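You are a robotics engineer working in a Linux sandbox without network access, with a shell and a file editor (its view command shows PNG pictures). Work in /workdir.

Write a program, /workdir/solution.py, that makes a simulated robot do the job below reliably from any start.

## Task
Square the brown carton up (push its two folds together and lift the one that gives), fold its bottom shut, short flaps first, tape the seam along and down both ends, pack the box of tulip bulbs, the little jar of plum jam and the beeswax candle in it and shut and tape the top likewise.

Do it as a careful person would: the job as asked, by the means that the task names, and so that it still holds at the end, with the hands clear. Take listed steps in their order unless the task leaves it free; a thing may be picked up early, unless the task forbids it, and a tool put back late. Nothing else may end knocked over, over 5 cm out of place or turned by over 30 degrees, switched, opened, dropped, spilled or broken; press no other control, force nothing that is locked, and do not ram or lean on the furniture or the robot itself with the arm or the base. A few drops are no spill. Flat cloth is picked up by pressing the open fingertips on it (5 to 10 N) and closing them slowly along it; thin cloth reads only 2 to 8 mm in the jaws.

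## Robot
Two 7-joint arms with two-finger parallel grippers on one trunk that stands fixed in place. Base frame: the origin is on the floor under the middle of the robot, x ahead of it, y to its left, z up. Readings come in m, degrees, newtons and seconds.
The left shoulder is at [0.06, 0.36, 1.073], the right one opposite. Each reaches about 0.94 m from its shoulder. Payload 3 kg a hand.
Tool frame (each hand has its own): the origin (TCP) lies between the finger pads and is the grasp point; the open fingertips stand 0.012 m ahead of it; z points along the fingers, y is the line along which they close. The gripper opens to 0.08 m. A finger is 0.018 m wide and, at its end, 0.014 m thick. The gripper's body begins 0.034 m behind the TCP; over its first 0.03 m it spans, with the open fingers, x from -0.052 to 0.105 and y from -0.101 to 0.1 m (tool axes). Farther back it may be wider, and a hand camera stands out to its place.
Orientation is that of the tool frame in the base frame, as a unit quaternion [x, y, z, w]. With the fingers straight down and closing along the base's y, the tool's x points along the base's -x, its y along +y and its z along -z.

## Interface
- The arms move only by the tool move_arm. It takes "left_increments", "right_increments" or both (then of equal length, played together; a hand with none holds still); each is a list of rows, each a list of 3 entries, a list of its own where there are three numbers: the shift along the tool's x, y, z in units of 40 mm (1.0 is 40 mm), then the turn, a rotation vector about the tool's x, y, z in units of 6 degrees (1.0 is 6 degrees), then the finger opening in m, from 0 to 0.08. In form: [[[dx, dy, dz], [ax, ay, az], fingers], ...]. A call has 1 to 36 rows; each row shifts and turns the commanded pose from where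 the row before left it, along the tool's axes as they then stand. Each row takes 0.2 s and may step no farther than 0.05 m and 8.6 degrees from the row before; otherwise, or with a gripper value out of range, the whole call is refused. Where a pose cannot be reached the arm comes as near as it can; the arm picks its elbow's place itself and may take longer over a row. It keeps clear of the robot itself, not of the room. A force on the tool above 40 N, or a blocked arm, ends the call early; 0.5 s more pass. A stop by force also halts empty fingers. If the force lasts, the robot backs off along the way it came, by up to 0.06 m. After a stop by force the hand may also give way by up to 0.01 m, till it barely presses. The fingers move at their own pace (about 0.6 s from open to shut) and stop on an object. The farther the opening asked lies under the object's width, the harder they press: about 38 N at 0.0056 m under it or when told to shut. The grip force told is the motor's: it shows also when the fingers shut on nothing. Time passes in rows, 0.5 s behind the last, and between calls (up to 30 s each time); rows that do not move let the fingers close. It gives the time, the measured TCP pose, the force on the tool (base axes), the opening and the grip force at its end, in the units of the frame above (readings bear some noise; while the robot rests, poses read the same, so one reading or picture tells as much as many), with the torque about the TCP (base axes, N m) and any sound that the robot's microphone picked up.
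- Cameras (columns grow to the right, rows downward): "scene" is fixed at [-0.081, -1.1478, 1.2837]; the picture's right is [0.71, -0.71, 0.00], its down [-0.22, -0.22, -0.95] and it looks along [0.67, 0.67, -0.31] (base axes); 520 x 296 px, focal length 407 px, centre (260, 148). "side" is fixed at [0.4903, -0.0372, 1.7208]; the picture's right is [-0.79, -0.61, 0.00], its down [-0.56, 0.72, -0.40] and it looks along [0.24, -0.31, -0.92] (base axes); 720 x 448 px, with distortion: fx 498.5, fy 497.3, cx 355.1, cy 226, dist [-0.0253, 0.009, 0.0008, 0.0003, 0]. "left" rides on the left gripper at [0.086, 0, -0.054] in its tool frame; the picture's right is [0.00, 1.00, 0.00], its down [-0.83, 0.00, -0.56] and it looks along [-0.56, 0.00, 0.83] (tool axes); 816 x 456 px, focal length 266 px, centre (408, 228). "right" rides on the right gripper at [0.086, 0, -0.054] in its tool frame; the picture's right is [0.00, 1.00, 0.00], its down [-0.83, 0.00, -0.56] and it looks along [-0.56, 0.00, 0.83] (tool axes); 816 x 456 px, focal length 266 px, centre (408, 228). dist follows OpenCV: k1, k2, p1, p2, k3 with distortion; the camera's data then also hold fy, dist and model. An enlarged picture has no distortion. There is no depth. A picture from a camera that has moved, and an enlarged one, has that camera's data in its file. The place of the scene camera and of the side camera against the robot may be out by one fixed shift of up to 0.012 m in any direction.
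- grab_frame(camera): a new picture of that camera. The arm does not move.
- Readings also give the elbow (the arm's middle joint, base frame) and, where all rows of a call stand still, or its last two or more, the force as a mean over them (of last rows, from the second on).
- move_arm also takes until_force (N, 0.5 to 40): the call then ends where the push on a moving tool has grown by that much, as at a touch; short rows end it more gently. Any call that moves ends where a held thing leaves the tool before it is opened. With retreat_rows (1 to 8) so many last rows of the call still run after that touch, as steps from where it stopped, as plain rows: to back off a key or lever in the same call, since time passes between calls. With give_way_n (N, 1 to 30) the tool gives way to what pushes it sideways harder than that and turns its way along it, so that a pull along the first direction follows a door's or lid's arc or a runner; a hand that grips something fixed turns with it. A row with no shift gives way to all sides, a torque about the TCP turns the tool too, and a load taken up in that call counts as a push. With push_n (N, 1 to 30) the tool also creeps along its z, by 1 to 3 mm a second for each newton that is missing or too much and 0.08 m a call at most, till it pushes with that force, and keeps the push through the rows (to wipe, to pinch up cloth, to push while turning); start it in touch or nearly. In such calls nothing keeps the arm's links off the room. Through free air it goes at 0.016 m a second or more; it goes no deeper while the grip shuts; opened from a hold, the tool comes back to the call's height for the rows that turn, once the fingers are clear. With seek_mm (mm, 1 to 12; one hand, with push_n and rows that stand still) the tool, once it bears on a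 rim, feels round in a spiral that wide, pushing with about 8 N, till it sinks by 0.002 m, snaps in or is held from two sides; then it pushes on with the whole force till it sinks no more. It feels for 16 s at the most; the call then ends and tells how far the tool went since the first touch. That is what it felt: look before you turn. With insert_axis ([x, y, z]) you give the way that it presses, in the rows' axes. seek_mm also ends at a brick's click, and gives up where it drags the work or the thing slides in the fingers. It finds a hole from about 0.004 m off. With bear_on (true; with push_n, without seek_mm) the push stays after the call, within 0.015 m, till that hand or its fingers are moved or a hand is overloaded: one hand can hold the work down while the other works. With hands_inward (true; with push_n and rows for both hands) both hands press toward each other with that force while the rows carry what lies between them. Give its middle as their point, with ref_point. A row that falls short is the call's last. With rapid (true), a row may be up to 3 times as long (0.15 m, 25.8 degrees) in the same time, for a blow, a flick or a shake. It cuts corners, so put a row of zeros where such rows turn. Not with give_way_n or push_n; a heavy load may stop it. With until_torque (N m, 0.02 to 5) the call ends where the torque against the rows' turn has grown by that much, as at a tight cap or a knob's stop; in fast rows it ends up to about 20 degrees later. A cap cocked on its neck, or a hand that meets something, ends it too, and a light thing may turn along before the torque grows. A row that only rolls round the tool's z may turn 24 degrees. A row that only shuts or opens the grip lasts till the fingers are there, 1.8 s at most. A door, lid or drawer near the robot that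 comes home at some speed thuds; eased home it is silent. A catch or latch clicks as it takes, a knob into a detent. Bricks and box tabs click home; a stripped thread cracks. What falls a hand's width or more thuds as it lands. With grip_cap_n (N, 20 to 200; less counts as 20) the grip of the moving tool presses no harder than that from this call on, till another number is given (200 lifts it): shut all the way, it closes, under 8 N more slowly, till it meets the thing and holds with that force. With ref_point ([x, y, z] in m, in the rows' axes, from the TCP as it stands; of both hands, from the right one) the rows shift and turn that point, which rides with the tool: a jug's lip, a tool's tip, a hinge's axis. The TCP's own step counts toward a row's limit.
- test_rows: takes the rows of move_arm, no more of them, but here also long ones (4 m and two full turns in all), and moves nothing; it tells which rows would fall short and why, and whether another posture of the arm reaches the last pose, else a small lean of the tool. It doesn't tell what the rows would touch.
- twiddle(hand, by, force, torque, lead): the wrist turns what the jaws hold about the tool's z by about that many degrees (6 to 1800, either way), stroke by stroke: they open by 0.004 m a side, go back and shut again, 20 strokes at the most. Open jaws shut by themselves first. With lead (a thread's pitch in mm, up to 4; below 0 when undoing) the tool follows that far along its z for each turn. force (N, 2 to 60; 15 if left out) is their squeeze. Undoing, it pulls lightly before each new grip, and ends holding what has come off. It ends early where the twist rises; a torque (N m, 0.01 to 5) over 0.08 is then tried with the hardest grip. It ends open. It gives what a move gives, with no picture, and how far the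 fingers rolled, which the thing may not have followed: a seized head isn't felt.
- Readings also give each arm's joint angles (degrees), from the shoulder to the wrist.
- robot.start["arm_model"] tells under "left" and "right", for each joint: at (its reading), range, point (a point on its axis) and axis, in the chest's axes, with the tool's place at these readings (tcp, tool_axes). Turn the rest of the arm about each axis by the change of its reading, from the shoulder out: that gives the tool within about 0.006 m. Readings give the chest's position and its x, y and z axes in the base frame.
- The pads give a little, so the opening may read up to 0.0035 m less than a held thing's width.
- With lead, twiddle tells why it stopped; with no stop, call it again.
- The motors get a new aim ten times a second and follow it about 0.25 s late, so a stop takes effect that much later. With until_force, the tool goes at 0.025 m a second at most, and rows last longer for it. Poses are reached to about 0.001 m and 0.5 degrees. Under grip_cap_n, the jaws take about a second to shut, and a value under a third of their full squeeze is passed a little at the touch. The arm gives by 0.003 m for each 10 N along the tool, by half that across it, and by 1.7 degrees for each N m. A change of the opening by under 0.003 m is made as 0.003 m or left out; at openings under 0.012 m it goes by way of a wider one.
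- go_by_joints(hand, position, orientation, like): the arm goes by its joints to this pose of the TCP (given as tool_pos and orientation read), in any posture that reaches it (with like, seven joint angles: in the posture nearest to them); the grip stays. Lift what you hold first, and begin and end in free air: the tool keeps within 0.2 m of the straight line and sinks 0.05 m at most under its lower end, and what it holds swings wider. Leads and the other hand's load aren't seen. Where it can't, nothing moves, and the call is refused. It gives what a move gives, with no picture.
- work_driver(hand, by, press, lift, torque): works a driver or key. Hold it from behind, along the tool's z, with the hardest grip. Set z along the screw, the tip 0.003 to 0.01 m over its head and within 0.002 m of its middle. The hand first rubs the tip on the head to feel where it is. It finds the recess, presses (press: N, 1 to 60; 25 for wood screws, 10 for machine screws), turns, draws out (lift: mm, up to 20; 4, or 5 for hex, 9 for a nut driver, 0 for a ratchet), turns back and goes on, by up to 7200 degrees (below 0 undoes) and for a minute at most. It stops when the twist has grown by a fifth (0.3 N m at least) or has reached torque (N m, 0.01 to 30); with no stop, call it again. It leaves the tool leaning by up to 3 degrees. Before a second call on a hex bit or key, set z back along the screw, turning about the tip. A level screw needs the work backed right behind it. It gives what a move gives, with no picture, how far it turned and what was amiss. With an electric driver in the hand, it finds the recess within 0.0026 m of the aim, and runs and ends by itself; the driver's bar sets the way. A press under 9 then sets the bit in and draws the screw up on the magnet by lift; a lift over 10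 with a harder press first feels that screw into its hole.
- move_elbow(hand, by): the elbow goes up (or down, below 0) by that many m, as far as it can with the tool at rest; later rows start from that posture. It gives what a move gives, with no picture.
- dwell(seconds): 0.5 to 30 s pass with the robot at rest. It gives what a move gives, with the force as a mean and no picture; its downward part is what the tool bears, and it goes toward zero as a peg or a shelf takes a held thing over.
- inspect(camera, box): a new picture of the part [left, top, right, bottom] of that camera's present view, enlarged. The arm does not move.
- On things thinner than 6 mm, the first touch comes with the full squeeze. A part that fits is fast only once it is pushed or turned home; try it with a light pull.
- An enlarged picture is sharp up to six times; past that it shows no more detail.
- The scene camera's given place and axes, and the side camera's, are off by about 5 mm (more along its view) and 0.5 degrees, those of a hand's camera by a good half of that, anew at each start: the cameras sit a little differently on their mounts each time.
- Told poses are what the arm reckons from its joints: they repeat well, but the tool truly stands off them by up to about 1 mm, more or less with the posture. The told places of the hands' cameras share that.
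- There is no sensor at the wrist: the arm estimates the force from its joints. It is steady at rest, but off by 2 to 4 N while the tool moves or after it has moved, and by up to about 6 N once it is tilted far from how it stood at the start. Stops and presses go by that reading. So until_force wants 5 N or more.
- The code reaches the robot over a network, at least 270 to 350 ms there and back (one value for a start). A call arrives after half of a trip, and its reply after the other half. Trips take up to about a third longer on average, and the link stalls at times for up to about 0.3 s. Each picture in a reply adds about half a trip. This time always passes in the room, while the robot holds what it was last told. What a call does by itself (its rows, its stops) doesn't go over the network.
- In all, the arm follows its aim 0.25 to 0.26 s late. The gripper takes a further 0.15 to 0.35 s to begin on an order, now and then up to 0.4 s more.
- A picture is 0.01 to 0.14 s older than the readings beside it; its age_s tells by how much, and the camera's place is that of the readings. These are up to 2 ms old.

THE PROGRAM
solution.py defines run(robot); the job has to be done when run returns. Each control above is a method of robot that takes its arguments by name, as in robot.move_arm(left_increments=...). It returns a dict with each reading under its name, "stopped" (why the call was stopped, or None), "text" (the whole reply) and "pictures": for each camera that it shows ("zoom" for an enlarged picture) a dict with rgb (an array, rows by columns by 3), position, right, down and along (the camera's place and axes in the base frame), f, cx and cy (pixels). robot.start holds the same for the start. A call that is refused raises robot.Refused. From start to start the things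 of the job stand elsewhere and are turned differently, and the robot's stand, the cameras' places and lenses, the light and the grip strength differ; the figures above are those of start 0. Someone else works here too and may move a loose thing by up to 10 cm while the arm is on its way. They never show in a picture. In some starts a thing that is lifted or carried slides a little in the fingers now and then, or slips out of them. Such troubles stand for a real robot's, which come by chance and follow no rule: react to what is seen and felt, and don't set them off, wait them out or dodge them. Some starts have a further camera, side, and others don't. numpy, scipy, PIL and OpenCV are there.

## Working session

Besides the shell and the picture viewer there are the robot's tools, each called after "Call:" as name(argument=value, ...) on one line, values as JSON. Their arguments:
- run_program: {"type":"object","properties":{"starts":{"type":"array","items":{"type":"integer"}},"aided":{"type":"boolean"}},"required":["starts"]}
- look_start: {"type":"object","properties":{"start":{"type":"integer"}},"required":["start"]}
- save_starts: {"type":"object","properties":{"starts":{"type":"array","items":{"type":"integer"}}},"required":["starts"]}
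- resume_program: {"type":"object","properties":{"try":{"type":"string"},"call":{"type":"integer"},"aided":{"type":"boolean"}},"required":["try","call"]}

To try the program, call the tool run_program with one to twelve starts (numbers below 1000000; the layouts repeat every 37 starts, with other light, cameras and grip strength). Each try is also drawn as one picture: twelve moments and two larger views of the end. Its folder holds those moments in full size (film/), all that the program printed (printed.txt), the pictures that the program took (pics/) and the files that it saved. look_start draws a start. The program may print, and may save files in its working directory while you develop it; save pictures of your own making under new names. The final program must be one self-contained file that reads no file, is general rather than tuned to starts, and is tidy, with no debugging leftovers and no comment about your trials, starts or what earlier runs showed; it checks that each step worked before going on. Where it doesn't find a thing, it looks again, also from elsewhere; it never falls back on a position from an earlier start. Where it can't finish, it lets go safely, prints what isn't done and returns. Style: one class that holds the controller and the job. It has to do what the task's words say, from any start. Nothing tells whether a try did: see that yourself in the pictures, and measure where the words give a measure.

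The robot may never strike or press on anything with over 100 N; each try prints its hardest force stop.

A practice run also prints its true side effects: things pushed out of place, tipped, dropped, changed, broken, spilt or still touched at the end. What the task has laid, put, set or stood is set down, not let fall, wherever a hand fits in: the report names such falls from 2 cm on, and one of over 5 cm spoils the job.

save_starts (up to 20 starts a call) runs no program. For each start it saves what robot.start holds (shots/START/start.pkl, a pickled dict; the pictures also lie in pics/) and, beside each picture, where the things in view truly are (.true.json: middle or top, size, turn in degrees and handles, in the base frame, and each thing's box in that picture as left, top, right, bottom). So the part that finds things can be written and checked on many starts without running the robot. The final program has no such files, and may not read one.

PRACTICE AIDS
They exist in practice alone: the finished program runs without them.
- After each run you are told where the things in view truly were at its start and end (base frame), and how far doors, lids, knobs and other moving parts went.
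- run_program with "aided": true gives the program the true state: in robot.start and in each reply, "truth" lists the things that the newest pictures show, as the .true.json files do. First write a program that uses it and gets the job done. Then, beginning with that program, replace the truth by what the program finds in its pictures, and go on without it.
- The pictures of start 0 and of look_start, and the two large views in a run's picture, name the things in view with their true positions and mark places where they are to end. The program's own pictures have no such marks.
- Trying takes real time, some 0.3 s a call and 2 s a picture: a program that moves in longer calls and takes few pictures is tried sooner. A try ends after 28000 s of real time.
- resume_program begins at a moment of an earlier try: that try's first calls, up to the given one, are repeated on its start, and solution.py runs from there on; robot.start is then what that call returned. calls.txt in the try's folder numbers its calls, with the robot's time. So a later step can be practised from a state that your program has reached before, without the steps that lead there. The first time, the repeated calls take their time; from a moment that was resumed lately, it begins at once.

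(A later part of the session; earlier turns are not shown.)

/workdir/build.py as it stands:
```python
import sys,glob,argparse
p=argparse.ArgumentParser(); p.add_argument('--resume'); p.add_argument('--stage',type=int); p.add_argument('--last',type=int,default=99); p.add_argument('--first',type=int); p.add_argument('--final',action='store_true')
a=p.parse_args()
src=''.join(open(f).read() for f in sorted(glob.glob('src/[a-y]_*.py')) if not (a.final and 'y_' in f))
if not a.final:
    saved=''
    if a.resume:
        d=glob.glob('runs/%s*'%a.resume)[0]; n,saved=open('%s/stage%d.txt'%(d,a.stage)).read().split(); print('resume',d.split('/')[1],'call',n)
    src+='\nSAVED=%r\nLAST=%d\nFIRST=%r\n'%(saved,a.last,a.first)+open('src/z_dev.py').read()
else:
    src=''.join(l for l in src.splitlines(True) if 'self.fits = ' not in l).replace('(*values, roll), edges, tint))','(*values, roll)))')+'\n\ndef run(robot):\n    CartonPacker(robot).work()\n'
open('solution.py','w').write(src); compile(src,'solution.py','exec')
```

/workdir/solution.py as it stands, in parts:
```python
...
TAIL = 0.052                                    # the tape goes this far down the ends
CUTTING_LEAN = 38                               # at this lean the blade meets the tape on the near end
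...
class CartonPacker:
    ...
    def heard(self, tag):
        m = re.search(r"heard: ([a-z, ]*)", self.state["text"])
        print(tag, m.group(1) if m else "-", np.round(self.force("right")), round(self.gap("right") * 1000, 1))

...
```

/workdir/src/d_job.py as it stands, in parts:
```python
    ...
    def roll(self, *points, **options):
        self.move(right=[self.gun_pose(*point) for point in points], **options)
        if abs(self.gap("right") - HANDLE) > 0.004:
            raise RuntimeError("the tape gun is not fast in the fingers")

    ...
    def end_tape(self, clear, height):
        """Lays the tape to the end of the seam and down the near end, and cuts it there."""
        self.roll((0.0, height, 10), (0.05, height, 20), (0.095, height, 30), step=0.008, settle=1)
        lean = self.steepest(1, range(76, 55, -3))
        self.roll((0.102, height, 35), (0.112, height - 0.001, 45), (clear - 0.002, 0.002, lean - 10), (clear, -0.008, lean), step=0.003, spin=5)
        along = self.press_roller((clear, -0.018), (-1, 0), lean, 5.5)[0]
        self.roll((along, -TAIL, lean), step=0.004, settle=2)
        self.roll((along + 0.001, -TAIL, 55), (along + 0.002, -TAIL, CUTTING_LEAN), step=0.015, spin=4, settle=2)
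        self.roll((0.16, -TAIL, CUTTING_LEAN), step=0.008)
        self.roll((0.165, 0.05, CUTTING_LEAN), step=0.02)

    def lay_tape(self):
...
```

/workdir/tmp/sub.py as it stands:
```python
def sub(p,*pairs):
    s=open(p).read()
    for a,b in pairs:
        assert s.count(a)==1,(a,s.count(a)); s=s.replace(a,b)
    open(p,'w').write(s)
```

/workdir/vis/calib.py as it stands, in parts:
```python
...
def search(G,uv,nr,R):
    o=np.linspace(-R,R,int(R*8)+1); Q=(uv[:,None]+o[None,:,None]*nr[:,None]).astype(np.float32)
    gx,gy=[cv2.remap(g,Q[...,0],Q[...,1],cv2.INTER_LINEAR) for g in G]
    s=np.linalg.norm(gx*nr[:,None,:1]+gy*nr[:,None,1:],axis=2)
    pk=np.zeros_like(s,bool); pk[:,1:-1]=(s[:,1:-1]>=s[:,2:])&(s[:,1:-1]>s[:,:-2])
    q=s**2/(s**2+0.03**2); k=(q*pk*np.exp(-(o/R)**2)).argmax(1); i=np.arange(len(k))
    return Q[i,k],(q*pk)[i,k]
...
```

```bash
cd /workdir && cat src/a_start.py src/b_motion.py src/z_dev.py
```

```text
class CartonPacker:
    """The controller and the job. A step that fails raises RuntimeError."""

    def __init__(self, robot):
        self.robot = robot
        self.state = robot.start
        self.arms = {hand: self.arm_model(hand) for hand in HANDS}
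        self.aim = {hand: (*self.pose(hand), OPEN) for hand in HANDS}
        self.held = None                # what the right hand holds
        self.grasp = None, 0, 0.0       # what it took last, at what pitch and depth
        self.homes = {}                 # where each thing was first taken from
        self.things = {}                # name: (middle of its foot, yaw)
        self.rolls = dict.fromkeys(SHAPES, 0)   # how far a fall has rolled it over
        self.packed = set()
        self.middle = self.yaw = None   # the carton's foot
        self.wall = 2.0                 # the angle between its walls
        self.rim = None                 # height of the upper long flaps' hinges
        self.flaps = {}                 # the upper flaps' angles by outward direction; inward is positive
        self.views = []                 # the newest views of the carton
        self.mount = {hand: (self.state["pictures"][hand]["position"] - self.pose(hand)[0]) @ self.pose(hand)[1] for hand in HANDS}

    # ---------------------------------------------------------------- arms

    def arm_model(self, hand):
        model, chest = self.state["arm_model"][hand], np.array(self.state["chest position"])
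        ends = np.radians(model["range"]).T
        ends[0, 3] = np.radians(22)     # the robot does not stretch its elbow any further
        return {"at": np.radians(model["at"]), "range": ends,
                "point": np.array(model["point"]) + chest, "axis": np.array([unit(x) for x in model["axis"]]),
                "tcp": np.array(model["tcp"]) + chest,
                "tool": Rotation.from_matrix(np.array(model["tool_axes"]).T).as_matrix()}

    def pose(self, hand):
        return (np.array(self.state[hand + "_tool_pos"], float),
                Rotation.from_quat(self.state[hand + "_orientation"]).as_matrix())

    def force(self, hand):
        return np.array(self.state[hand + "_wrist_force"], float)

    def gap(self, hand):
        return self.state[hand + "_finger_gap"]

    def joints(self, hand):
        return np.radians(self.state[hand + "_joint angles"])

    def forward(self, hand, joints):
        """The tool's position and rotation at these joint angles, and the Jacobian."""
        arm = self.arms[hand]
        turns = Rotation.from_rotvec(arm["axis"] * (joints - arm["at"])[:, None]).as_matrix()
        rotation, shift = np.eye(3), np.zeros(3)
        points, directions = np.zeros((7, 3)), np.zeros((7, 3))
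        for i in range(7):
            points[i], directions[i] = rotation @ arm["point"][i] + shift, rotation @ arm["axis"][i]
            shift = shift + rotation @ (arm["point"][i] - turns[i] @ arm["point"][i])
            rotation = rotation @ turns[i]
        tcp = rotation @ arm["tcp"] + shift
        return tcp, rotation @ arm["tool"], np.vstack([np.cross(directions, tcp - points).T, 0.3 * directions.T])

    def solve(self, hand, pose, joints, rounds=40):
        """Joint angles for the pose, away from the joints' ends, and how strained they are."""
        low, high = self.arms[hand]["range"]
        for left in range(rounds, 0, -1):
            position, rotation, jacobian = self.forward(hand, joints)
            error = np.r_[pose[0] - position, 0.3 * Rotation.from_matrix(pose[1] @ rotation.T).as_rotvec()]
            inverse = jacobian.T @ np.linalg.inv(jacobian @ jacobian.T + 2e-4 * np.eye(6))
            change = inverse @ error
            if left > 8:
                pull = -0.6 * ((2 * joints - low - high) / (high - low)) ** 5
                pull[2] -= 0.08 * joints[2]
                change += pull - inverse @ (jacobian @ pull)
            joints = np.clip(joints + change * min(1, 0.3 / (np.abs(change).max() + 1e-9)), low, high)
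        strain = np.sum(((2 * joints - low - high) / (high - low)) ** 6) + 0.1 * abs(joints[2]) + 0.3 * (joints[5] < 0)
        return joints, strain + 1000 * np.linalg.norm(error)

    def posture(self, hand, pose, then=(), forearm=(0, 80, -80)):
        """The least strained posture for the pose, from which the poses `then` can be followed."""
        reach = pose[0] - self.arms[hand]["point"][0]
        swing = np.degrees(np.arctan2(reach[1], reach[0])) * self.arms[hand]["axis"][0, 2]
        options = []
        for twist, roll in itertools.product(forearm, (-45, 60, -150)):
            first, strain = self.solve(hand, pose, np.radians([swing, 30, 0, 100, twist, 60, roll]))
            joints = first
            for later in then if strain < 3 else ():
                joints, later_strain = self.solve(hand, later, joints, 20)
                strain = max(strain, later_strain)
            options.append((strain, first))
        return min(options, key=lambda option: option[0])

    @staticmethod
    def rows_between(start, end, step, spin):
        return max(np.linalg.norm(end[0] - start[0]) / step, angle_between(start[1], end[1]) / spin)

    def move(self, left=None, right=None, step=0.04, spin=8.0, settle=0, slack=0.004, **options):
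        """Straight moves through a pose or a list of poses for each hand, the hands in step.

        A row goes `step` m and `spin` degrees at most, and a stretched arm may fall short by `slack`.
        Returns whether it ended at an asked-for touch.
        """
        given = by_hand(left, right)
        length = max(map(len, given.values()))
        ways = {hand: [self.aim[hand]] + way + way[-1:] * (length - len(way)) for hand, way in given.items()}
        path = {hand: [] for hand in ways}
        for i in range(length):
            count = max(1, int(np.ceil(max(self.rows_between(*way[i:i + 2], step, spin) for way in ways.values()) - 1e-6)))
            for hand, way in ways.items():
                (start, rotation, _), (end, final, gap) = way[i:i + 2]
                twist = Rotation.from_matrix(rotation.T @ final).as_rotvec()
                path[hand] += [(start + (end - start) * part, rotation @ Rotation.from_rotvec(twist * part).as_matrix(), gap)
                               for part in np.arange(1, count + 1) / count]
        return self.play({hand: poses + poses[-1:] * settle for hand, poses in path.items()}, slack, options)

    def rows(self, hand, poses):
        return [[(before[1].T @ (after[0] - before[0]) / 0.04).tolist(),
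                 (np.degrees(Rotation.from_matrix(before[1].T @ after[1]).as_rotvec()) / 6).tolist(), float(after[2])]
                for before, after in zip([self.aim[hand]] + poses, poses)]

    def in_reach(self, hand, poses):
        return "fall short" not in self.robot.test_rows(**{hand + "_increments": self.rows(hand, poses)})["text"]

    def play(self, path, slack, options):
        total = len(next(iter(path.values())))
        for first in range(0, total, 36):
            rows = {hand + "_increments": self.rows(hand, poses[first:first + 36]) for hand, poses in path.items()}
            self.state = self.robot.move_arm(**rows, **options)
            text, stop = self.state["text"], self.state["stopped"]
            self.aim.update({hand: poses[first:first + 36][-1] for hand, poses in path.items()})
            if stop:
                self.take_stock(HANDS)
                if "as was asked" in stop:
                    return True
                if "left the tool" in stop and self.held is None:
                    done = first + int(re.search(r"row (\d+)", stop).group(1)) - 1
                    return self.move(**{hand: poses[min(done, total - 1):] for hand, poses in path.items()}, **options)
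                raise RuntimeError(stop)
            if "out of reach" in text:
                short = max(np.linalg.norm(self.pose(hand)[0] - self.aim[hand][0]) for hand in path)
                self.take_stock([hand for hand in path if hand + " hand out of reach" in text])
                if short > slack:
                    raise RuntimeError("a pose was out of reach")
        return False

    def take_stock(self, hands):
        """Counts further moves from where the hands really are."""
        self.aim.update({hand: (*self.pose(hand), self.aim[hand][2]) for hand in hands})

    def hover(self, left=None, right=None, step=0.03, **options):
        """A move that ends at rest in free air, where the aim is set right; a load bends the wrist, though."""
        self.move(left, right, step, settle=1, **options)
        for hand in by_hand(left, right):
            position, rotation = self.pose(hand)
            self.aim[hand] = position, self.aim[hand][1] if hand == "right" and self.held else rotation, self.aim[hand][2]

    def travel(self, left=None, right=None, pace=1.0):
        """A move through free air; two hands keep far enough apart to turn.

        Of a list of poses it goes to the first, in a posture that suits the others as well.
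        """
        ways = by_hand(left, right)
        start = len(ways) == 2 and apart(self.aim["left"], self.aim["right"])
        end = len(ways) == 2 and apart(ways["left"][0], ways["right"][0])
        if start:
            self.move(*start, slack=0.05)
        if end:
            self.swing({hand: [pose] + ways[hand] for hand, pose in zip(HANDS, end)}, pace)
            self.hover(ways["left"][0], ways["right"][0], slack=0.03)
        else:
            self.swing(ways, pace)

    def swing(self, ways, pace):
        """Goes along the joints, so that the wrists wind the right way round."""
        parts, curves, postures, count = np.linspace(0, 1, 25), {}, {}, 2
        for hand, (goal, *then) in ways.items():
            start, end = self.joints(hand), self.posture(hand, goal, then)[1]
            positions, rotations, _ = map(np.array, zip(*[self.forward(hand, start + (end - start) * part) for part in parts]))
            for pose, index, share in ((self.aim[hand], 0, 1 - parts), (goal, -1, parts)):
                positions += np.outer(share, pose[0] - positions[index])
                twist = Rotation.from_matrix(pose[1] @ rotations[index].T).as_rotvec()
                rotations = Rotation.from_rotvec(np.outer(share, twist)).as_matrix() @ rotations
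            positions[:, 2] = np.maximum(positions[:, 2], np.linspace(positions[0, 2], positions[-1, 2], 25))
            poses = list(zip(positions, rotations))
            rows = max(self.rows_between(*pair, 0.05 * pace, 8.5 * pace) for pair in zip(poses, poses[1:]))
            count = max(count, int(np.ceil(25 * rows)))
            curves[hand], postures[hand] = (positions, Slerp(parts, Rotation.from_matrix(rotations)), goal[2]), end
        times = np.linspace(0, 1, count + 1)[1:]
        try:
            self.hover(step=0.05, spin=8.59, slack=0.03, **{
                hand: [(np.array([np.interp(t, parts, column) for column in positions.T]), slerp(t).as_matrix(), gap) for t in times]
                for hand, (positions, slerp, gap) in curves.items()})
        except RuntimeError:
            if self.state["stopped"]:
                raise
            for hand, way in ways.items():
                self.by_joints(hand, way[0], postures[hand])

    def by_joints(self, hand, pose, joints):
        """The robot's own way to a pose and a posture."""
        self.state = self.robot.go_by_joints(hand=hand, position=pose[0].tolist(), like=np.degrees(joints).tolist(),
                                             orientation=Rotation.from_matrix(pose[1]).as_quat().tolist())
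        self.take_stock([hand])
        if self.state["stopped"]:
            raise RuntimeError(self.state["stopped"])

    def grip(self, hand, gap, **options):
        self.move(**{hand: (*self.aim[hand][:2], gap)}, **options)

    def rise(self, height, hands=HANDS):
        """Lifts the hands straight up till their TCPs are this high over the table, or the arms are stretched."""
        lifts = {hand: TABLE + height - self.aim[hand][0][2] for hand in hands}
        ways = {hand: shifted(self.aim[hand], UP * lift) for hand, lift in lifts.items() if lift > 0.005}
        if ways:
            self.move(**ways, slack=1.0)

    @staticmethod
    def rest_pose(hand):
        position = {"left": [0.45, 0.30, TABLE + 0.33], "right": [0.53, -0.48, TABLE + 0.33]}[hand]
        return np.array(position), frame(-UP, heading(180)), OPEN


# ======================= development harness =======================
import json, pickle, base64, traceback, time
class Proxy:
    def __init__(s, robot, dev): s.r = robot; s.d = dev; s.start = robot.start; s.Refused = robot.Refused
    def __getattr__(s, name):
        def call(**kw):
            r = getattr(s.r, name)(**kw); s.d.note(name, kw, r); return r
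        return call
TN = {TULIPS: "box of tulip bulbs", JAR: "little jar of plum jam", CANDLE: "beeswax candle", GUN: "teal tape gun"}
class Dev(CartonPacker):
    def __init__(s, robot):
        s.f = open("log.txt", "w"); s.pf = open("looks.jsonl", "w"); s.calls = 0; s.T = {}; s.tag = ""; s.first = 0; s.t0 = time.time()
        s.seen(robot.start)
        if SAVED:
            s.__dict__.update(pickle.loads(base64.b64decode(SAVED))); s.robot = Proxy(robot, s)
            if FIRST is not None: s.first = FIRST
            if "left_tool_pos" in robot.start: s.state = robot.start
        else: CartonPacker.__init__(s, Proxy(robot, s))
    def out(s, *a): print(*a, file=s.f, flush=True)
    def seen(s, r):
        tr = r.get("truth") or []
        s.now = {t["name"]: t for t in (tr["things"] if isinstance(tr, dict) else tr)}; s.T.update(s.now)
    def summary(s):
        T = s.now; o = ""
        if "brown carton" in T: t = T["brown carton"]; o += "(%s) y%s t%s " % (" ".join("%.0f" % (1000 * x) for x in t["centre"]), t["yaw"], t["tilt"])
        g = lambda n: "%.0f" % T["brown carton " + n]["now"] if "brown carton " + n in T else "?"
        o += "w" + (g("left wall") if g("left wall") != "?" else g("right wall"))
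        e = "top" if s.rim == RIM_UPRIGHT else "bottom"
        return o + " " + e[0] + "[" + " ".join(g("%s %s flap" % (k, e)) for k in ("left", "right", "front", "back")) + "]"
    def note(s, name, kw, r):
        s.calls += 1; before = dict(s.T); s.seen(r)
        for k, t in s.now.items():
            if k in before and "centre" in t and k != TN.get(s.held) and "carton " not in k and (k != "brown carton" or name != "move_arm" or "swing" in [f.name for f in traceback.extract_stack()]):
                d = np.linalg.norm(np.array(t["centre"]) - before[k]["centre"])
                if d > 0.012: s.out("JUMP", k, before[k]["centre"], before[k].get("yaw"), t["centre"], t.get("yaw"), t.get("tilt"))
        who = [f.name for f in traceback.extract_stack()[:-2] if f.name not in ("call", "play", "move", "run", "work", "<lambda>", "<module>", "go", "_run_code", "_run_module_as_main", "hover", "look", "<listcomp>")][-2:]
        f = lambda v, k, n: " ".join(("%." + str(n) + "f") % (x * k) for x in v)
        o = "#%d t%.0f %s" % (s.calls, r.get("t", -1), ">".join(who))
        if name == "move_arm":
            for h in HANDS:
                if h + "_increments" in kw: o += " |%s p(%s) F(%s) g%.1f" % (h[0].upper(), f(r[h + "_tool_pos"], 1000, 0), f(r[h + "_wrist_force"], 1, 0), 1000 * r[h + "_finger_gap"])
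            if r["stopped"]: o += " STOP " + str(r["stopped"])[11:90]
            ex = [l for l in r["text"].split("\n") if l and not l.startswith(("left_", "right_", "t:", "chest", "stopped in", "stops so far")) and "joints allow" not in l and "mean" not in l]
            if ex: o += " TXT " + " / ".join(ex)[:200]
            if s.held and TN[s.held] in s.now:
                t = s.now[TN[s.held]]; Rm = Rotation.from_quat(r["right_orientation"]).as_matrix(); P = np.array(r["right_tool_pos"])
                o += " HELD(%s)" % f(Rm.T @ (np.array(t["centre"]) - P), 1000, 0) + ("h(%s)" % f(Rm.T @ (np.array(t["handles"][0]) - P), 1000, 0) if "handles" in t else "") + "t%s G%.0f T(%s)" % (t["tilt"], r["right_gripper_force"], f(Rm.T @ r["right_torque"], 1, 2))
            if s.now: o += " >> " + s.summary()
        elif kw.get("camera"):
            h = kw.get("camera")
            print(json.dumps(dict(n=s.calls, who=who, cam=h, truth=s.now, rim=s.rim, held=s.held, flaps=s.flaps, middle=None if s.middle is None else s.middle.tolist(), yaw=s.yaw, wall=getattr(s, "wall", None),
                  things={k: [v[0].tolist(), float(v[1])] for k, v in s.things.items()}, tool=[s.state.get(h + "_tool_pos"), s.state.get(h + "_orientation"), s.state.get(h + "_finger_gap")], mount=s.mount[h].tolist() if h in HANDS else None, rolls=s.rolls,
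                  position=np.array(next(iter(r["pictures"].values()))["position"]).tolist())), file=s.pf, flush=True)
        elif name == "go_by_joints": o += " GOBY %s %s" % (np.round(kw["like"]), r[kw["hand"] + "_joint angles"])
        s.out(o)
    def play(s, path, slack, options):
        try: return CartonPacker.play(s, path, slack, options)
        finally:
            for h, poses in path.items():
                p, R = s.pose(h); e = p - poses[-1][0]; t = angle_between(R, poses[-1][1])
                if len(poses) > 1 and poses[-1] is poses[-2]: s.out("   err", h, np.round(e * 1000, 1), "%.2f deg" % t, s.state[h + "_joint angles"])
    def let_go(s):
        s.out("FAILED (see printed)", s.state["left_joint angles"], s.state["right_joint angles"]); s.robot.grab_frame(camera="scene"); CartonPacker.let_go(s)
    def go(s):
        steps = s.steps()
        for i in range(s.first, min(len(steps), LAST)):
            s.first = i
            keep = {k: v for k, v in s.__dict__.items() if k not in ("f", "pf", "robot", "t0", "now") and k not in SKIP}
            keep["state"] = {k: v for k, v in s.state.items() if k not in ("pictures", "truth", "arm_model")}
            open("stage%d.txt" % i, "w").write("%d %s" % (s.calls, base64.b64encode(pickle.dumps(keep)).decode()))
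            s.out("=== stage", i, steps[i][0], "call", s.calls, "real %.0f" % (time.time() - s.t0))
            if not s.attempt(*steps[i]): s.out("GAVE UP"); s.let_go(); return
        s.out("=== end", s.calls)
        s.travel(*map(s.rest_pose, HANDS))
    def true_carton(s):
        T, rim = s.T, s.rim
        try:
            if rim is None:
                y = T["brown carton inside"]["yaw"]; ax = T["brown carton front bottom flap"]["axis"]; y += wrap(np.degrees(np.arctan2(ax[1], ax[0])) - y, 180) / 2
                m = np.array([*T["brown carton"]["centre"][:2], 0.77]) + 0.07 * heading(y)
                return np.array([m[0], m[1], y, (s.now.get("brown carton left wall") or T["brown carton right wall"])["now"]])
            F = [T["brown carton %s %s flap" % (k, "top" if rim < 0.12 else "bottom")] for k in ("left", "right", "front", "back")]
            P = np.array([t["pivot"] for t in F]); m = P.mean(0); d = P[1] - P[0]
            y = s.yaw + wrap(np.degrees(np.arctan2(d[1], d[0])) - s.yaw, 180); d = P[3] - P[2]; w = (np.degrees(np.arctan2(d[1], d[0])) - y) % 180
            fl = {int(round((np.degrees(np.arctan2(*(p - m)[1::-1])) - y) / 90) % 4) * 90: t["now"] for t, p in zip(F, P)}
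            return np.array([m[0], m[1], y, w] + [fl[k] for k in FLAPS])
        except KeyError: return None
    def fit_carton(s, views, guesses, bent):
        t0 = time.process_time(); ok = CartonPacker.fit_carton(s, views, guesses, bent); best, fits, q, length = s.fits
        v = fits[best]; t = s.true_carton() if s.yaw is not None else None; f = lambda v: " ".join("%.0f" % x for x in v)
        o = "SEE carton %s best%d q%.2f L%.0f (%s) %.1f w%.0f [%s]" % (ok, best, q[best], length[best], f(v[:2] * 1000), v[2], v[3], f(v[4:]))
        if t is not None:
            e = v - t; e[2] = wrap(e[2]); bad = np.linalg.norm(e[:2]) > 0.004 or abs(e[2]) > 2 or abs(e[3]) > 5 or (len(e) > 4 and np.abs(e[4:]).max() > 12)
            o += " ERR(%.1f %.1f) %.1f w%.1f [%s]%s" % (e[0] * 1000, e[1] * 1000, e[2], e[3], f(e[4:]), " BAD" * int(bad))
        s.out(o + " cpu%.1f" % (time.process_time() - t0)); return ok
    def fit_thing(s, name, views, feet, *a):
        t0 = time.process_time(); fit = CartonPacker.fit_thing(s, name, views, feet, *a); o = "SEE %s" % name
        if fit:
            b = max(s.fits); o += " (%.0f %.0f) %.1f tip%d e%.2f t%.2f" % (fit[0] * 1000, fit[1] * 1000, fit[2], fit[3], b[2], b[3]); t = s.T.get(TN[name])
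            if t:
                e = np.subtract(fit[:2], t["centre"][:2]); ey = wrap(fit[2] - t["yaw"], 360 if name == GUN else 180) * (name in (GUN, TULIPS))
                o += " ERR(%.1f %.1f) %.1f tilt%s z%.0f%s" % (e[0] * 1000, e[1] * 1000, ey, t.get("tilt"), t["centre"][2] * 1000 - 770, " BAD" * int(np.linalg.norm(e) > 0.006 or abs(ey) > 5))
        else: t = s.T.get(TN[name], {}); o += " NONE BAD true %s y%s t%s" % (t.get("centre"), t.get("yaw"), t.get("tilt"))
        s.out(o + " cpu%.1f" % (time.process_time() - t0)); return fit
    def tape_shares(s, views):
        r = CartonPacker.tape_shares(s, views); s.out("SEE tape", np.round(r, 2), "BAD" * int(min(r) < 0.6)); return r
    def calibrate(s, hand):
        m = s.mount[hand]; CartonPacker.calibrate(s, hand); s.out("SEE mount", hand, np.round((s.mount[hand] - m) * 1000, 1))
SKIP = ("views", "fits")
def run(robot):
    Dev(robot).go()
```

```bash
cd /workdir && cat src/c_vision.py; cat tapepics.py; cat tmp/press.py; ls runs/092_start57/pics | tail -12
```

```text
    # ---------------------------------------------------------------- looking

    def look(self, hand, fingers=False):
        """A view from the hand's camera, without its fingers and what they hold unless these are asked for."""
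        position, rotation = self.pose(hand)
        hidden = [] if fingers else [finger_hull(side, self.gap(hand)) for side in (-1, 1)]
        if hand == "right" and self.held:
            hidden.append(np.array(list(itertools.product((-0.04, 0.04), (-0.027, 0.027), (-0.01, 0.05)))))
        return make_view(self.robot.grab_frame(camera=hand)["pictures"][hand], position + rotation @ self.mount[hand],
                         [position + points @ rotation.T for points in hidden])

    def calibrate(self, hand):
        """Finds how the camera sits on the hand from where it sees the open fingers' pads."""
        view, (position, rotation) = self.look(hand, fingers=True), self.pose(hand)
        pads = position + np.vstack([np.stack([way[:-1], way[1:]], axis=1) for way in (PAD, PAD * [1, -1, 1])]) @ rotation.T

        def figure(shift, eye):
            return pads + shift, np.zeros((0, 4, 3))

        shifts = np.mgrid[-12:13, -12:13, -16:17].reshape(3, -1).T / 1000 @ view.axes.T
        scores = support(view, view.fine, outline(view, figure, np.zeros(3)) + shifts[:, None, None])[0]
        shift = snap([view], figure, shifts[scores.argmax()], np.full(3, 0.003), (3, 2, 2))
        found, length = rating([view], figure, shift)
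        if found > 0.35 * length:
            self.mount[hand] = self.mount[hand] - shift @ rotation

    def shape(self, name):
        return shape_of(name, self.rolls[name])

    def fit_thing(self, name, views, feet, floor=0.0, hiding=()):
        """Looks for a loose thing near these feet, and where it was last seen. Returns (x, y, yaw, roll) or None."""
        fits = []
        for roll in GUN_RESTS if name == GUN else (0, 90):
            figure = thing_figure(name, roll, floor, hiding)
            yaws = range(0, 360, 12) if name == GUN else [0]
            twists = range(-15, 16, 3) if name == GUN else range(0, PERIODS[name], 6) if roll or name == TULIPS else [0]
            boxes = [box for box, _ in thing_parts(name, roll, np.zeros(3), floor)[:2]]
            places = patches(views, TINTS[name], boxes, feet, yaws, 2 + 2 * (name != GUN and len(feet) > 1000))
            places += circles(views, boxes[-1], feet, 2) if len(twists) == 1 else []
            guesses = [slide(views, figure, place, 0.027, twists, 1, 0.003)[0] for place in places]
            guesses = [(values, 0.28) for values in guesses]
            if name in self.things and roll == self.rolls[name]:
                guesses.append((np.r_[self.things[name][0][:2], self.things[name][1]], 0.22))
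            for values, least in guesses:
                values = snap(views, figure, values, np.array([0.003, 0.003, 3]))
                found, length = rating(views, figure, values)
                edges = found / (length + 60)
                tint = tint_share(views, TINTS[name], filling([box for box, _ in thing_parts(name, roll, values, floor)[:2]]))
                if edges > least and tint > 0.1 and np.linalg.norm(feet[:, :2] - values[:2], axis=1).min() < 0.015:
                    fits.append((edges + 0.3 * tint - 0.05 * (roll != self.rolls[name]), (*values, roll), edges, tint))
        self.fits = fits
        return max(fits)[1] if fits else None

    def note_thing(self, name, fit):
        """Takes over a fit, with the yaw that is nearest to the known one. Returns how much that changed."""
        foot, yaw, roll = np.r_[fit[:2], TABLE], fit[2], fit[3]
        known_foot, known_yaw = self.things.get(name, (foot, yaw))
        twist = wrap(yaw - known_yaw, PERIODS[name]) * (roll > 0 or name in (GUN, TULIPS))
        change = np.linalg.norm(foot - known_foot) + abs(twist) / 1000 + (roll != self.rolls[name])
        self.things[name], self.rolls[name] = (foot, known_yaw + twist), roll
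        return change

    def free_table(self, *missing):
        """The places on the table where the missing things could stand."""
        return TABLE_TOP[self.clearance(TABLE_TOP, *missing) > 0.005]

    def fit_near(self, name):
        feet = self.free_table(name)
        return self.fit_thing(name, [self.look("right")], feet[np.linalg.norm(feet - self.things[name][0], axis=1) < 0.13])

    def find_thing(self, name):
        """Looks at a thing from the right hand. Returns how far it is from where it was expected."""
        fit = self.fit_near(name)
        if fit is None:
            raise RuntimeError(f"the {name} is not where it was seen")
        return self.note_thing(name, fit)

    def still_there(self, name):
        fit = self.fit_near(name)
        return fit is not None and np.linalg.norm(self.things[name][0][:2] - fit[:2]) < 0.015

    def carton_figure(self, values, eye):
        boxes = carton_boxes(values, self.rim)
        return box_lines(boxes), boxes

    def carton_values(self):
        return np.r_[self.middle[:2], self.yaw, self.wall, [self.flaps[flap] for flap in FLAPS if self.rim]]

    def fit_carton(self, views, guesses, bent):
        """Fits the carton, the first guess being the likeliest; if it was `bent`, all its angles are tried. Returns whether it is there."""
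        def refined(values):
            if bent and self.rim is None:
                values = scan(views, self.carton_figure, values, 3, np.arange(2, 110, 3))
            for flap in range(4 if bent and self.rim else 0):
                values = scan(views, self.carton_figure, values, 4 + flap, np.arange(-126, 91, 4), slice(12 * flap, 12 * flap + 12))
            return snap(views, self.carton_figure, values, np.array([0.003, 0.003, 2, 2, 8, 8, 8, 8])[:len(values)])

        fits = [refined(guess) for guess in guesses]
        found, length = np.transpose([rating(views, self.carton_figure, values) for values in fits])
        best = np.argmax(found - CHANCE * length + 0.02 * length[0] * (np.arange(len(fits)) == 0))
        self.fits = best, fits, found / (length + 1), length
        if found[best] < 0.2 * length[best] + 100:
            return False
        values = fits[best]
        self.middle, self.yaw, self.wall = np.r_[values[:2], TABLE], values[2], values[3]
        self.flaps = dict(zip(FLAPS, values[4:]))
        return True

    def find_carton(self, hands, bent=False):
        """Looks at the carton from these hands. Returns how far it is from where it was expected."""
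        self.views, known = [self.look(hand) for hand in hands], self.carton_values()
        if not self.fit_carton(self.views, [known] + slide(self.views, self.carton_figure, known, 0.11, range(-27, 28, 3), 2, 0.008), bent):
            raise RuntimeError("the carton is not where it was seen")
        return np.linalg.norm(self.middle[:2] - known[:2])

    def find_lying(self, views):
        """Searches the whole table for the carton that does not stand yet."""
        flat = np.vstack([UP * (TABLE + CARD), np.diag([(LONG_WALL + SHORT_WALL) / 2, WALL_HEIGHT / 2 + FLAP, CARD])])
        places = patches(views, CARD_TINT, [flat], TABLE_TOP[::3], range(-180, 0, 12), 2)
        guesses = [np.r_[x, y, yaw + twist, 2] for x, y, yaw in places for twist in (0, 180)]
        guesses = guesses if self.middle is None else [self.carton_values()] + guesses
        return self.fit_carton(views, [slide(views, self.carton_figure, guess, 0.06, range(-18, 19, 3), 1, 0.006)[0] for guess in guesses], True)

    def find_all(self, views, missing):
        """Returns those of the missing things that these views do not show."""
        for name in list(missing):
            if name == CARTON:
                found = self.find_lying(views)
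            else:
                found = self.fit_thing(name, views, self.free_table(*missing))
                if found:
                    self.note_thing(name, found)
            missing = [other for other in missing if other != name or not found]
        return missing

    def survey(self):
        """Looks the table over, from further places as long as something is missing."""
        missing = [name for name in (GUN, TULIPS, CANDLE, JAR) if name not in self.packed] + [CARTON] * (self.rim is None)
        self.rise(0.3)
        for x, left_y, right_y, pitch in ((0.55, -0.03, -0.52, 0), (0.70, -0.08, -0.42, -20), (0.62, 0.10, -0.64, 12)):
            self.travel(*[(np.array([x, y, TABLE + 0.33]), leaning(heading(0), pitch, heading(180)), OPEN) for y in (left_y, right_y)])
            if self.middle is None:
                for hand in HANDS:
                    self.calibrate(hand)
            missing = self.find_all([self.look(hand) for hand in HANDS], missing)
            if not missing:
                break
        self.travel(left=self.rest_pose("left"))
        for name in set(missing) & set(self.things):
            self.travel(right=(self.things[name][0] + (-0.03, 0, 0.2), frame(-UP, heading(180)), OPEN))
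            missing = self.find_all([self.look("right")], missing)
        if missing == [self.grasp[0]] and self.in_carton(missing[0]):
            self.stow(missing.pop())
        if missing:
            raise RuntimeError("could not find the " + " and the ".join(missing))

    def in_carton(self, name):
        """Whether a good that slipped from the fingers lies in the open carton."""
        if self.rim != RIM_UPRIGHT or name == GUN:
            return False
        self.view_carton()
        feet = TABLE_TOP[block_distance(TABLE_TOP, self.middle, self.yaw, (HALF_A - 0.02, HALF_N - 0.02, 0, 1)) < 0]
        return self.fit_thing(name, self.views, feet, FLOOR, carton_boxes(self.carton_values(), self.rim)) is not None

    def tape_shares(self, views):
        """How well the tape's two edges show on each half of the seam and down each end."""
        top, shares = self.middle + UP * (self.rim + CARD), []
        boxes = carton_boxes(self.carton_values(), self.rim)[4:8]
        for out in (self.a, -self.a):
            corner = top + out * (HALF_A + CARD)
            for way in ([top, top + out * (HALF_A - 0.005)], [corner - UP * 0.012, corner - UP * 0.036]):
                lines = np.array([np.add(way, self.n * side * TAPE / 2) for side in (1, -1)])
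                shifts = np.outer(np.arange(-0.018, 0.0181, 0.0005), self.n)[:, None, None]
                found, length = sum(support(view, view.fine, cut(lines, seen_pieces(view.eye, lines, boxes)) + shifts) for view in views)
                shares.append((found / (length + 1)).max())
        return shares
import sys,glob,re,json
from PIL import Image
# the program's own close looks at the two ends after each taping
rows=[]
for d in sorted(sum([glob.glob('runs/'+p) for p in sys.argv[2:]],[])):
    P=sorted(glob.glob(d+'/pics/*_right.json'),key=lambda f:int(f.split('/')[-1].split('_')[0])); got=[]
    for f in P:
        c=json.load(open(f)); p=c['position']
        if abs(abs(p[0]-0.633)-0.215)<0.03 and abs(p[1]+0.135)<0.12 and abs(c['along'][2]+0.83)<0.02 and (abs(p[2]-1.091)<0.008 or abs(p[2]-1.022)<0.008): got.append(f[:-5]+'.png')
    print(d,len(got)); rows.append(got)
W,H=330,260
im=Image.new('RGB',(W*4,H*len(rows)))
for r,got in enumerate(rows):
    for k,f in enumerate(got[-4:]): im.paste(Image.open(f).crop((243,30,573,290)),(k*W,r*H))
im.save(sys.argv[1])
import glob,re,sys,numpy as np
def val(l):
    F=np.array(re.search(r'\|R p\([^)]*\) F\(([^)]*)\)',l).group(1).split(),float); T=np.array(re.search(r' T\(([^)]*)\)',l).group(1).split(),float)
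    return F,T,float(re.search(r'\|R .*? g([\d.]+)',l).group(1)),(re.search(r'heard: ([a-z, ]*?) (HELD|/)',l) or ['',''])[1].replace(', ','').replace('rip','r').replace('snap','S')
a=np.array([np.cos(np.radians(-16)),np.sin(np.radians(-16)),0])
for d in sorted(sum([glob.glob('runs/'+p) for p in sys.argv[1:]],[])):
    L=[l for l in open(d+'/log.txt') if l.startswith('#') and ' T(' in l]; o=d[5:]
    for i,l in enumerate(L):
        if 'end_tape>press_roller' in l:
            j=i+1
            while 'press_roller>roll' in L[j]: j+=1
            f=val(L[i+1]); s=lambda k:(lambda v:'%.0f/%.1f%s'%(-(v[0]-f[0])@a,(v[1]-f[1])[2]/0.05,v[3]))(val(L[k]))
            o+=' | G%s %s > %s > %s g%+.1f'%(re.search(r' G(\d+)',l).group(1),s(j-1),s(j),val(L[j+1])[3],val(L[j+1])[2]-f[2])
    print(o)
386_right.json
386_right.png
471_right.json
471_right.png
475_left.json
475_left.png
476_right.json
476_right.png
479_right.json
479_right.png
482_right.json
482_right.png
```

```bash
cd /workdir && python3 tmp/press.py '091*' | cut -c1-420 | head -60
```

```text
091_start33 | G27 6/4.6 > 4/4.4rr > S g+0.2 | G26 7/8.4 > 6/6.0rSr > rS g+0.4
091_start34 | G40 6/9.6 > 5/12.2rr > S g+0.0 | G41 7/6.0r > 6/6.8rSr > S g+0.0
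091_start35 | G29 9/3.0 > 6/6.2rr > S g+0.0 | G29 6/9.6r > 4/6.4rSr > rS g+0.2
091_start36 | G24 6/3.4 > 4/5.4r > S g+0.3 | G24 5/8.4r > 2/10.2rSr > rS g+0.3
091_start46 | G38 7/7.8 > 7/5.6rr > S g+0.0 | G37 5/9.4 > 6/7.8rSr > S g+0.0
091_start47 | G44 6/6.4 > 5/7.4r > S g+0.0 | G45 5/7.4r > 5/9.0rSr > rS g+0.4
091_start48 | G29 7/8.8r > 6/6.4r > S g+0.0 | G28 7/7.8 > 5/7.8rSr > rS g+0.3
091_start57 | G21 6/5.8r > 5/4.2 >  g+0.0 | G21 6/12.0r > 5/8.8rSr > S g+0.3
091_start58 | G22 7/4.8r > 5/2.8rr > S g+0.4 | G22 6/8.0 > 5/7.6rSr > rS g+0.5
091_start59 | G26 5/9.0 > 2/10.0rr > S g+0.0 | G26 6/7.2 > 3/5.8rSr > rS g+0.0
```

```bash
cd /workdir && grep -n -A22 'end_tape>roll' runs/091_start57/log.txt | grep -v '^--' | head -40 | cut -c1-260
```

```text
303:#169 t424 end_tape>roll |R p(482 -92 1116) F(-2 4 -3) g22.1 TXT heard: rip, rip, rip, rip, rip HELD(-28 17 11)h(62 -0 -17)t90 G21 T(-0.82 -0.13 0.28) >> (603 -208 889) y-17.0 t90 w87 b[90 90 90 90]
304-   err right [0.2 0.4 1.7] 0.46 deg [5.1, -23.9, 18.5, 151.0, 115.0, 46.9, 21.1]
305-#170 t-1 steepest>in_reach
306:#171 t433 end_tape>roll |R p(397 -65 1065) F(-1 0 -5) g22.1 HELD(-28 17 11)h(61 -0 -17)t90 G21 T(-0.12 -0.41 0.50) >> (603 -209 889) y-17.0 t90 w87 b[90 90 90 90]
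307:#172 t438 end_tape>roll |R p(358 -52 1006) F(-1 2 -7) g22.1 HELD(-28 18 11)h(61 1 -17)t90 G21 T(-0.11 -0.48 0.45) >> (603 -209 889) y-17.0 t90 w87 b[90 90 90 90]
308-#173 t440 end_tape>press_roller |R p(358 -53 997) F(-2 1 -7) g22.1 HELD(-28 18 12)h(61 1 -17)t90 G21 T(-0.18 -0.63 0.49) >> (603 -209 889) y-17.0 t90 w87 b[90 90 90 90]
309-   err right [-0.3  0.5  1.9] 0.64 deg [29.5, -19.6, 12.8, 170.8, 163.5, 59.0, -64.2]
310-#174 t442 press_roller>roll |R p(358 -53 995) F(-1 3 -6) g22.1 HELD(-28 17 11)h(61 0 -17)t90 G21 T(-0.08 -0.66 0.50) >> (603 -209 889) y-17.0 t90 w87 b[90 90 90 90]
311-   err right [ 0.2  0.3 -0.7] 0.64 deg [29.4, -19.0, 12.8, 170.8, 163.4, 59.6, -64.4]
312-#175 t444 press_roller>roll |R p(363 -55 995) F(-3 3 -6) g22.1 HELD(-28 17 11)h(61 0 -17)t90 G21 T(-0.10 -1.00 0.41) >> (603 -209 889) y-17.0 t90 w87 b[90 90 90 90]
313-   err right [-0.  -0.3 -0.6] 0.64 deg [28.7, -18.6, 12.3, 170.4, 162.2, 59.8, -64.2]
314-#176 t446 press_roller>roll |R p(365 -55 995) F(-2 3 -6) g22.1 HELD(-28 18 11)h(61 1 -17)t90 G21 T(-0.11 -0.84 0.42) >> (603 -209 889) y-17.0 t90 w87 b[90 90 90 90]
315-   err right [-0.7  0.3 -0.1] 0.64 deg [28.5, -18.4, 12.1, 170.2, 161.8, 59.8, -64.1]
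316-#177 t449 press_roller>roll |R p(368 -56 995) F(-7 4 -5) g22.1 TXT heard: rip HELD(-28 17 12)h(61 1 -17)t90 G21 T(0.02 -0.81 0.79) >> (604 -209 889) y-16.0 t90 w87 b[90 90 90 90]
317-   err right [-1.1  0.1 -0.5] 0.88 deg [28.2, -17.9, 11.8, 170.0, 161.1, 60.2, -63.8]
318:#178 t452 end_tape>roll |R p(368 -56 960) F(-6 4 -8) g22.1 HELD(-28 17 11)h(61 1 -16)t90 G21 T(-0.07 -0.72 0.71) >> (604 -209 889) y-16.0 t90 w87 b[90 90 90 90]
319-   err right [-0.7  0.4 -1.4] 0.76 deg [27.0, -9.4, 11.7, 169.8, 161.5, 67.5, -68.0]
320:#179 t455 end_tape>roll |R p(443 -80 1042) F(-1 4 -6) g22.1 HELD(-28 17 11)h(62 1 -17)t90 G21 T(-0.35 -0.42 0.63) >> (604 -209 889) y-16.0 t90 w87 b[90 90 90 90]
321-   err right [ 0.6 -0.5 -1.6] 0.31 deg [27.2, -18.8, 1.7, 157.6, 131.6, 44.1, -8.3]
322:#180 t457 end_tape>roll |R p(399 -66 1042) F(-1 2 -8) g22.1 HELD(-28 17 11)h(61 1 -17)t90 G21 T(-0.44 -0.09 0.53) >> (604 -209 889) y-16.0 t90 w87 b[90 90 90 90]
323:#181 t459 end_tape>roll |R p(394 -64 1145) F(-4 3 -7) g22.1 HELD(-28 17 11)h(61 1 -17)t90 G21 T(-0.75 -0.35 0.39) >> (604 -209 889) y-16.0 t90 w87 b[90 90 90 90]
324-#182 t461 lay_tape>leave_carton |L p(707 113 1067) F(1 -0 -0) g79.5 HELD(-28 17 11)h(62 2 -17)t90 G21 T(-0.66 -0.36 0.59) >> (604 -208 889) y-16.0 t90 w87 b[90 90 90 90]
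325-#183 t470 lay_tape>leave_carton |R p(687 -450 882) F(-1 1 -4) g22.1 TXT heard: snap HELD(-28 18 12)h(60 0 -19)t2 G21 T(0.18 0.17 -0.10) >> (604 -208 889) y-16.0 t90 w87 b[90 90 90 90]
326-#184 t473 lay_tape>leave_carton |R p(751 -716 881) F(-1 2 -6) g22.1 HELD(-28 17 11)h(60 -0 -19)t2 G21 T(0.34 0.23 -0.00) >> (604 -208 889) y-16.0 t90 w87 b[90 90 90 90]
327-   err right [-1.  -0.2 -3.6] 0.39 deg [-9.4, 50.3, -25.7, 79.2, 40.7, 44.5, -54.0]
328-#185 t474 travel>swing |R p(752 -715 885) F(-0 3 -6) g22.1 HELD(-28 17 12)h(60 0 -20)t2 G21 T(0.41 0.21 0.01) >> (604 -208 889) y-16.0 t90 w87 b[90 90 90 90]
329-   err right [0.5 0.4 0.1] 0.24 deg [-9.3, 50.2, -25.8, 78.9, 40.4, 44.7, -53.6]
330-#186 t476 stand_down>set_down |R p(751 -716 830) F(-1 2 -7) g22.1 HELD(-28 17 12)h(60 -0 -19)t2 G21 T(0.21 0.11 -0.07) >> (604 -208 889) y-16.0 t90 w87 b[90 90 90 90]
331-   err right [-0.5 -0.  -0.4] 0.28 deg [-9.4, 55.8, -25.4, 77.6, 44.8, 41.4, -56.6]
332-#187 t479 stand_down>set_down |R p(752 -716 801) F(-2 2 -3) g22.1 STOP row 9 (right hand): the force on the tool changed by as much as was asked; the  HELD(-28 17 11)h(61 -0 -17)t0 G21 T(0.39 -0.17 -0.07) >> (604 -208 889) y-16.0 t90 w87 b[90 90 90 90]
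333-#188 t480 set_down>grip |R p(753 -716 801) F(-2 2 -1) g36.0 >> (604 -208 889) y-16.0 t90 w87 b[90 90 90 90]
334-#189 t482 stand_down>rise |R p(753 -716 949) F(-2 0 -3) g36.0 >> (604 -208 889) y-16.0 t90 w87 b[90 90 90 90]
335-#190 t-1 find_thing>fit_near
336-SEE tape gun (782 -697) 2.7 tip0 e0.56 t0.77 ERR(0.1 -0.1) -0.3 tilt0 z29 cpu3.1
337-#191 t487 lay_tape>leave_carton
338-#192 t488 view_carton>rise |R p(756 -716 1047) F(1 1 -2) g36.0 >> (604 -208 889) y-16.0 t90 w87 b[90 90 90 90]
339-#193 t492 travel>swing |L p(666 -14 1107) F(0 -1 0) g79.5 |R p(591 -261 1108) F(-3 -1 0) g79.9 >> (604 -208 889) y-16.0 t90 w87 b[90 90 90 90]
340-   err left [-0.1  0.1  0. ] 0.11 deg [8.6, 34.4, 34.1, 69.7, -18.6, 81.1, -67.0]
341-   err right [4.6 0.8 1. ] 0.73 deg [15.3, -2.3, -4.7, 115.6, -0.1, 67.4, -61.8]
342-#194 t-1 view_carton>find_carton
```

```bash
cd /workdir && python3 - <<'E'
from PIL import Image
import glob
fs=['runs/092_start57/pics/479_right.png','runs/092_start57/pics/482_right.png']
im=Image.new('RGB',(1400,700))
for k,f in enumerate(fs): im.paste(Image.open(f).crop((308,90,508,290)).resize((700,700),Image.LANCZOS),(k*700,0))
im.save('tmp/v.png')
E
```

```text
(no output)
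```

View /workdir/tmp/v.png

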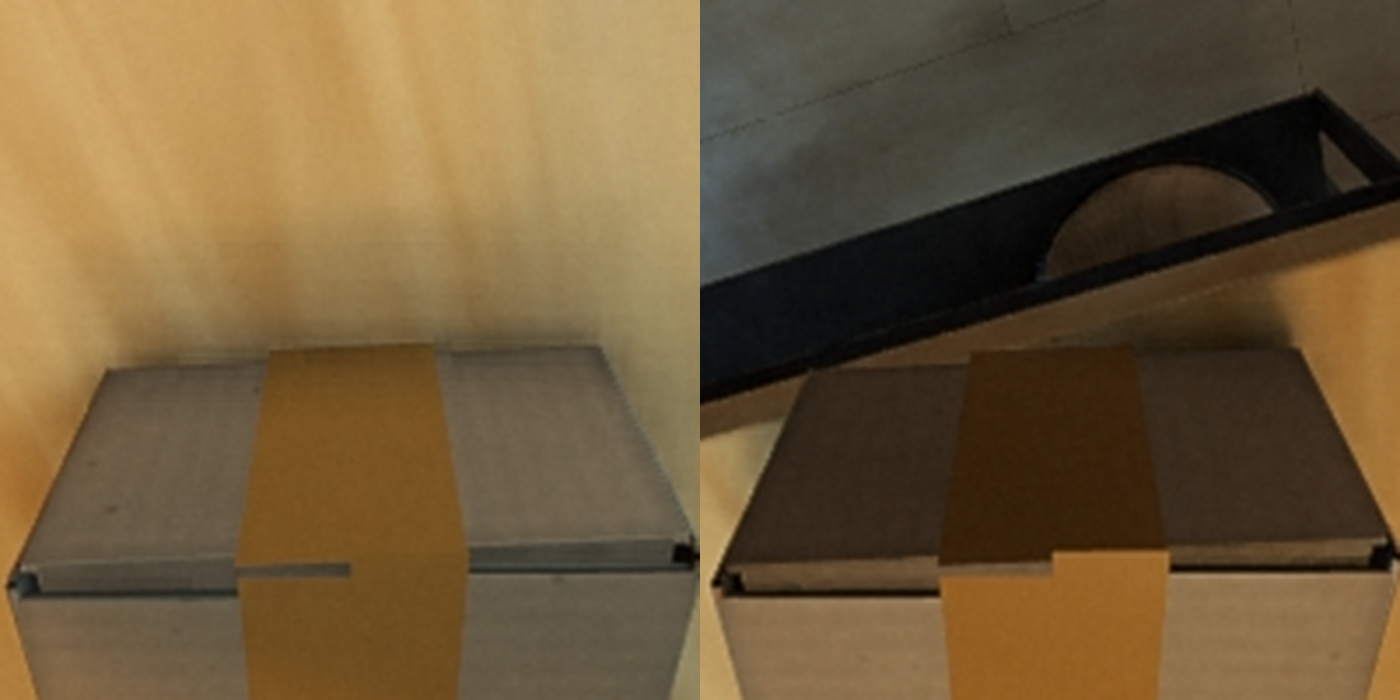

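```bash
cd /workdir && python3 - <<'E'
exec(open('tmp/sub.py').read())
sub('src/d_job.py',
('''        self.roll((along, -TAIL, lean), step=0.004, settle=2)
        self.roll((along + 0.001, -TAIL, 55), (along + 0.002, -TAIL, CUTTING_LEAN), step=0.015, spin=4, settle=2)
        self.roll((0.16, -TAIL, CUTTING_LEAN), step=0.008)
        self.roll((0.165, 0.05, CUTTING_LEAN), step=0.02)
''','''        for press in (0.0007, 0.0017, 0.0027):
            self.roll((along - press, -TAIL, lean), step=0.004, settle=2)
            if self.heard("rip"):       # tape comes off the roll only while it sticks
                break
            self.roll((along - press - 0.001, -0.018, lean), step=0.008)
        self.roll((along + 0.001, -TAIL, 55), (along + 0.002, -TAIL, CUTTING_LEAN), step=0.015, spin=4, settle=2)
        lean = CUTTING_LEAN
        while not self.heard("snap") and lean > CUTTING_LEAN - 9:
            lean -= 3
            self.roll((along + 0.002, -TAIL, lean), settle=2)
        self.roll((0.16, -TAIL, lean), step=0.008)
        self.roll((0.165, 0.05, CUTTING_LEAN), step=0.02)
'''))
sub('src/b_motion.py',
('''    def joints(self, hand):
''','''    def heard(self, sound):
        return re.search(rf"heard:.*\\b{sound}\\b", self.state["text"]) is not None

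    def joints(self, hand):
'''))
E
python3 build.py --resume 091_start57 --stage 7 --last 9; grep -n "def heard" -A2 solution.py
```

```text
resume 091_start57 call 128
451:    def heard(self, sound):
452-        return re.search(rf"heard:.*\b{sound}\b", self.state["text"]) is not None
453-
```

Call:
resume_program(try="091_start57", call=128, aided=true)

```text
start 57: the program ran to its end; ended at 516 s after 76 calls; force stops 0; side effects: none; picture: runs/093_start57/film.png
truly, at the start (base frame, m): brown carton middle [0.714, -0.287, 0.772], turned -59.0 degrees; box of tulip bulbs middle [0.614, -0.036, 0.791], turned 52.0 degrees; brown carton inside top [0.678, -0.309, 0.843], turned -59.0 degrees; little jar of plum jam middle [0.681, -0.541, 0.804], turned -93.0 degrees; beeswax candle middle [0.735, -0.047, 0.797], turned -108.0 degrees; brown carton front bottom flap middle [0.642, -0.33, 0.772], turned to 0.0 degrees (shut 90.0, open 0.0); brown carton left bottom flap middle [0.63, -0.302, 0.778], turned to 0.0 degrees (shut 90.0, open 0.0); brown carton back bottom flap middle [0.715, -0.45, 0.781], turned to 0.0 degrees (shut 90.0, open 0.0); brown carton right bottom flap middle [0.734, -0.473, 0.774], turned to -0.0 degrees (shut 90.0, open 0.0); brown carton left wall middle [0.698, -0.261, 0.778], turned to 2.0 degrees (shut 90.0, open 0.0); brown carton back wall middle [0.787, -0.406, 0.781], turned to 178.0 degrees (shut 90.0, open 0.0); arm rest board middle [0.635, -0.475, 0.66], turned 180.0 degrees; brown carton left top flap middle [0.767, -0.219, 0.778], turned to 0.0 degrees (shut 90.0, open 0.0)
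truly, at the end (base frame, m): brown carton middle [0.605, -0.208, 0.889], turned -16.0 degrees; box of tulip bulbs middle [0.591, -0.541, 0.791], turned 135.0 degrees; brown carton inside top [0.625, -0.139, 0.931], turned -16.0 degrees; little jar of plum jam middle [0.681, -0.541, 0.804], turned -93.0 degrees; beeswax candle middle [0.569, -0.651, 0.797], turned 132.0 degrees; brown carton front bottom flap middle [0.615, -0.174, 0.937], turned to 90.2 degrees (shut 90.0, open 0.0); brown carton left bottom flap middle [0.564, -0.123, 0.933], turned to 89.9 degrees (shut 90.0, open 0.0); brown carton right bottom flap middle [0.692, -0.157, 0.933], turned to 89.9 degrees (shut 90.0, open 0.0); brown carton front top flap middle [0.606, -0.207, 0.805], turned to 1.4 degrees (shut 90.0, open 0.0); brown carton back bottom flap middle [0.641, -0.106, 0.937], turned to 90.2 degrees (shut 90.0, open 0.0); brown carton left wall middle [0.53, -0.112, 0.889], turned to 87.3 degrees (shut 90.0, open 0.0); brown carton right wall middle [0.726, -0.168, 0.889], turned to 87.3 degrees (shut 90.0, open 0.0)
truly, parts that move: brown carton front bottom flap turns from 90 (shut) to 0 (open) degrees: 0 at the start, -0.2 to 90.4 on the way, 90.2 at the end; brown carton left bottom flap turns from 90 (shut) to 0 (open) degrees: 0 at the start, 0 to 130.6 on the way, 89.9 at the end; brown carton back bottom flap turns from 90 (shut) to 0 (open) degrees: 0 at the start, -3.4 to 90.3 on the way, 90.2 at the end; brown carton right bottom flap turns from 90 (shut) to 0 (open) degrees: -0 at the start, -0 to 131.3 on the way, 89.9 at the end; brown carton left wall turns from 90 (shut) to 0 (open) degrees: 2 at the start, 2 to 135 on the way, 87.3 at the end; brown carton back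 wall turns from 90 (shut) to 0 (open) degrees: 178 at the start, 45 to 178 on the way, 92.7 at the end; brown carton left top flap turns from 90 (shut) to 0 (open) degrees: 0 at the start, 0 to 0.4 on the way, 0.4 at the end; brown carton front top flap turns from 90 (shut) to 0 (open) degrees: 0 at the start, 0 to 5.1 on the way, 1.4 at the end
```

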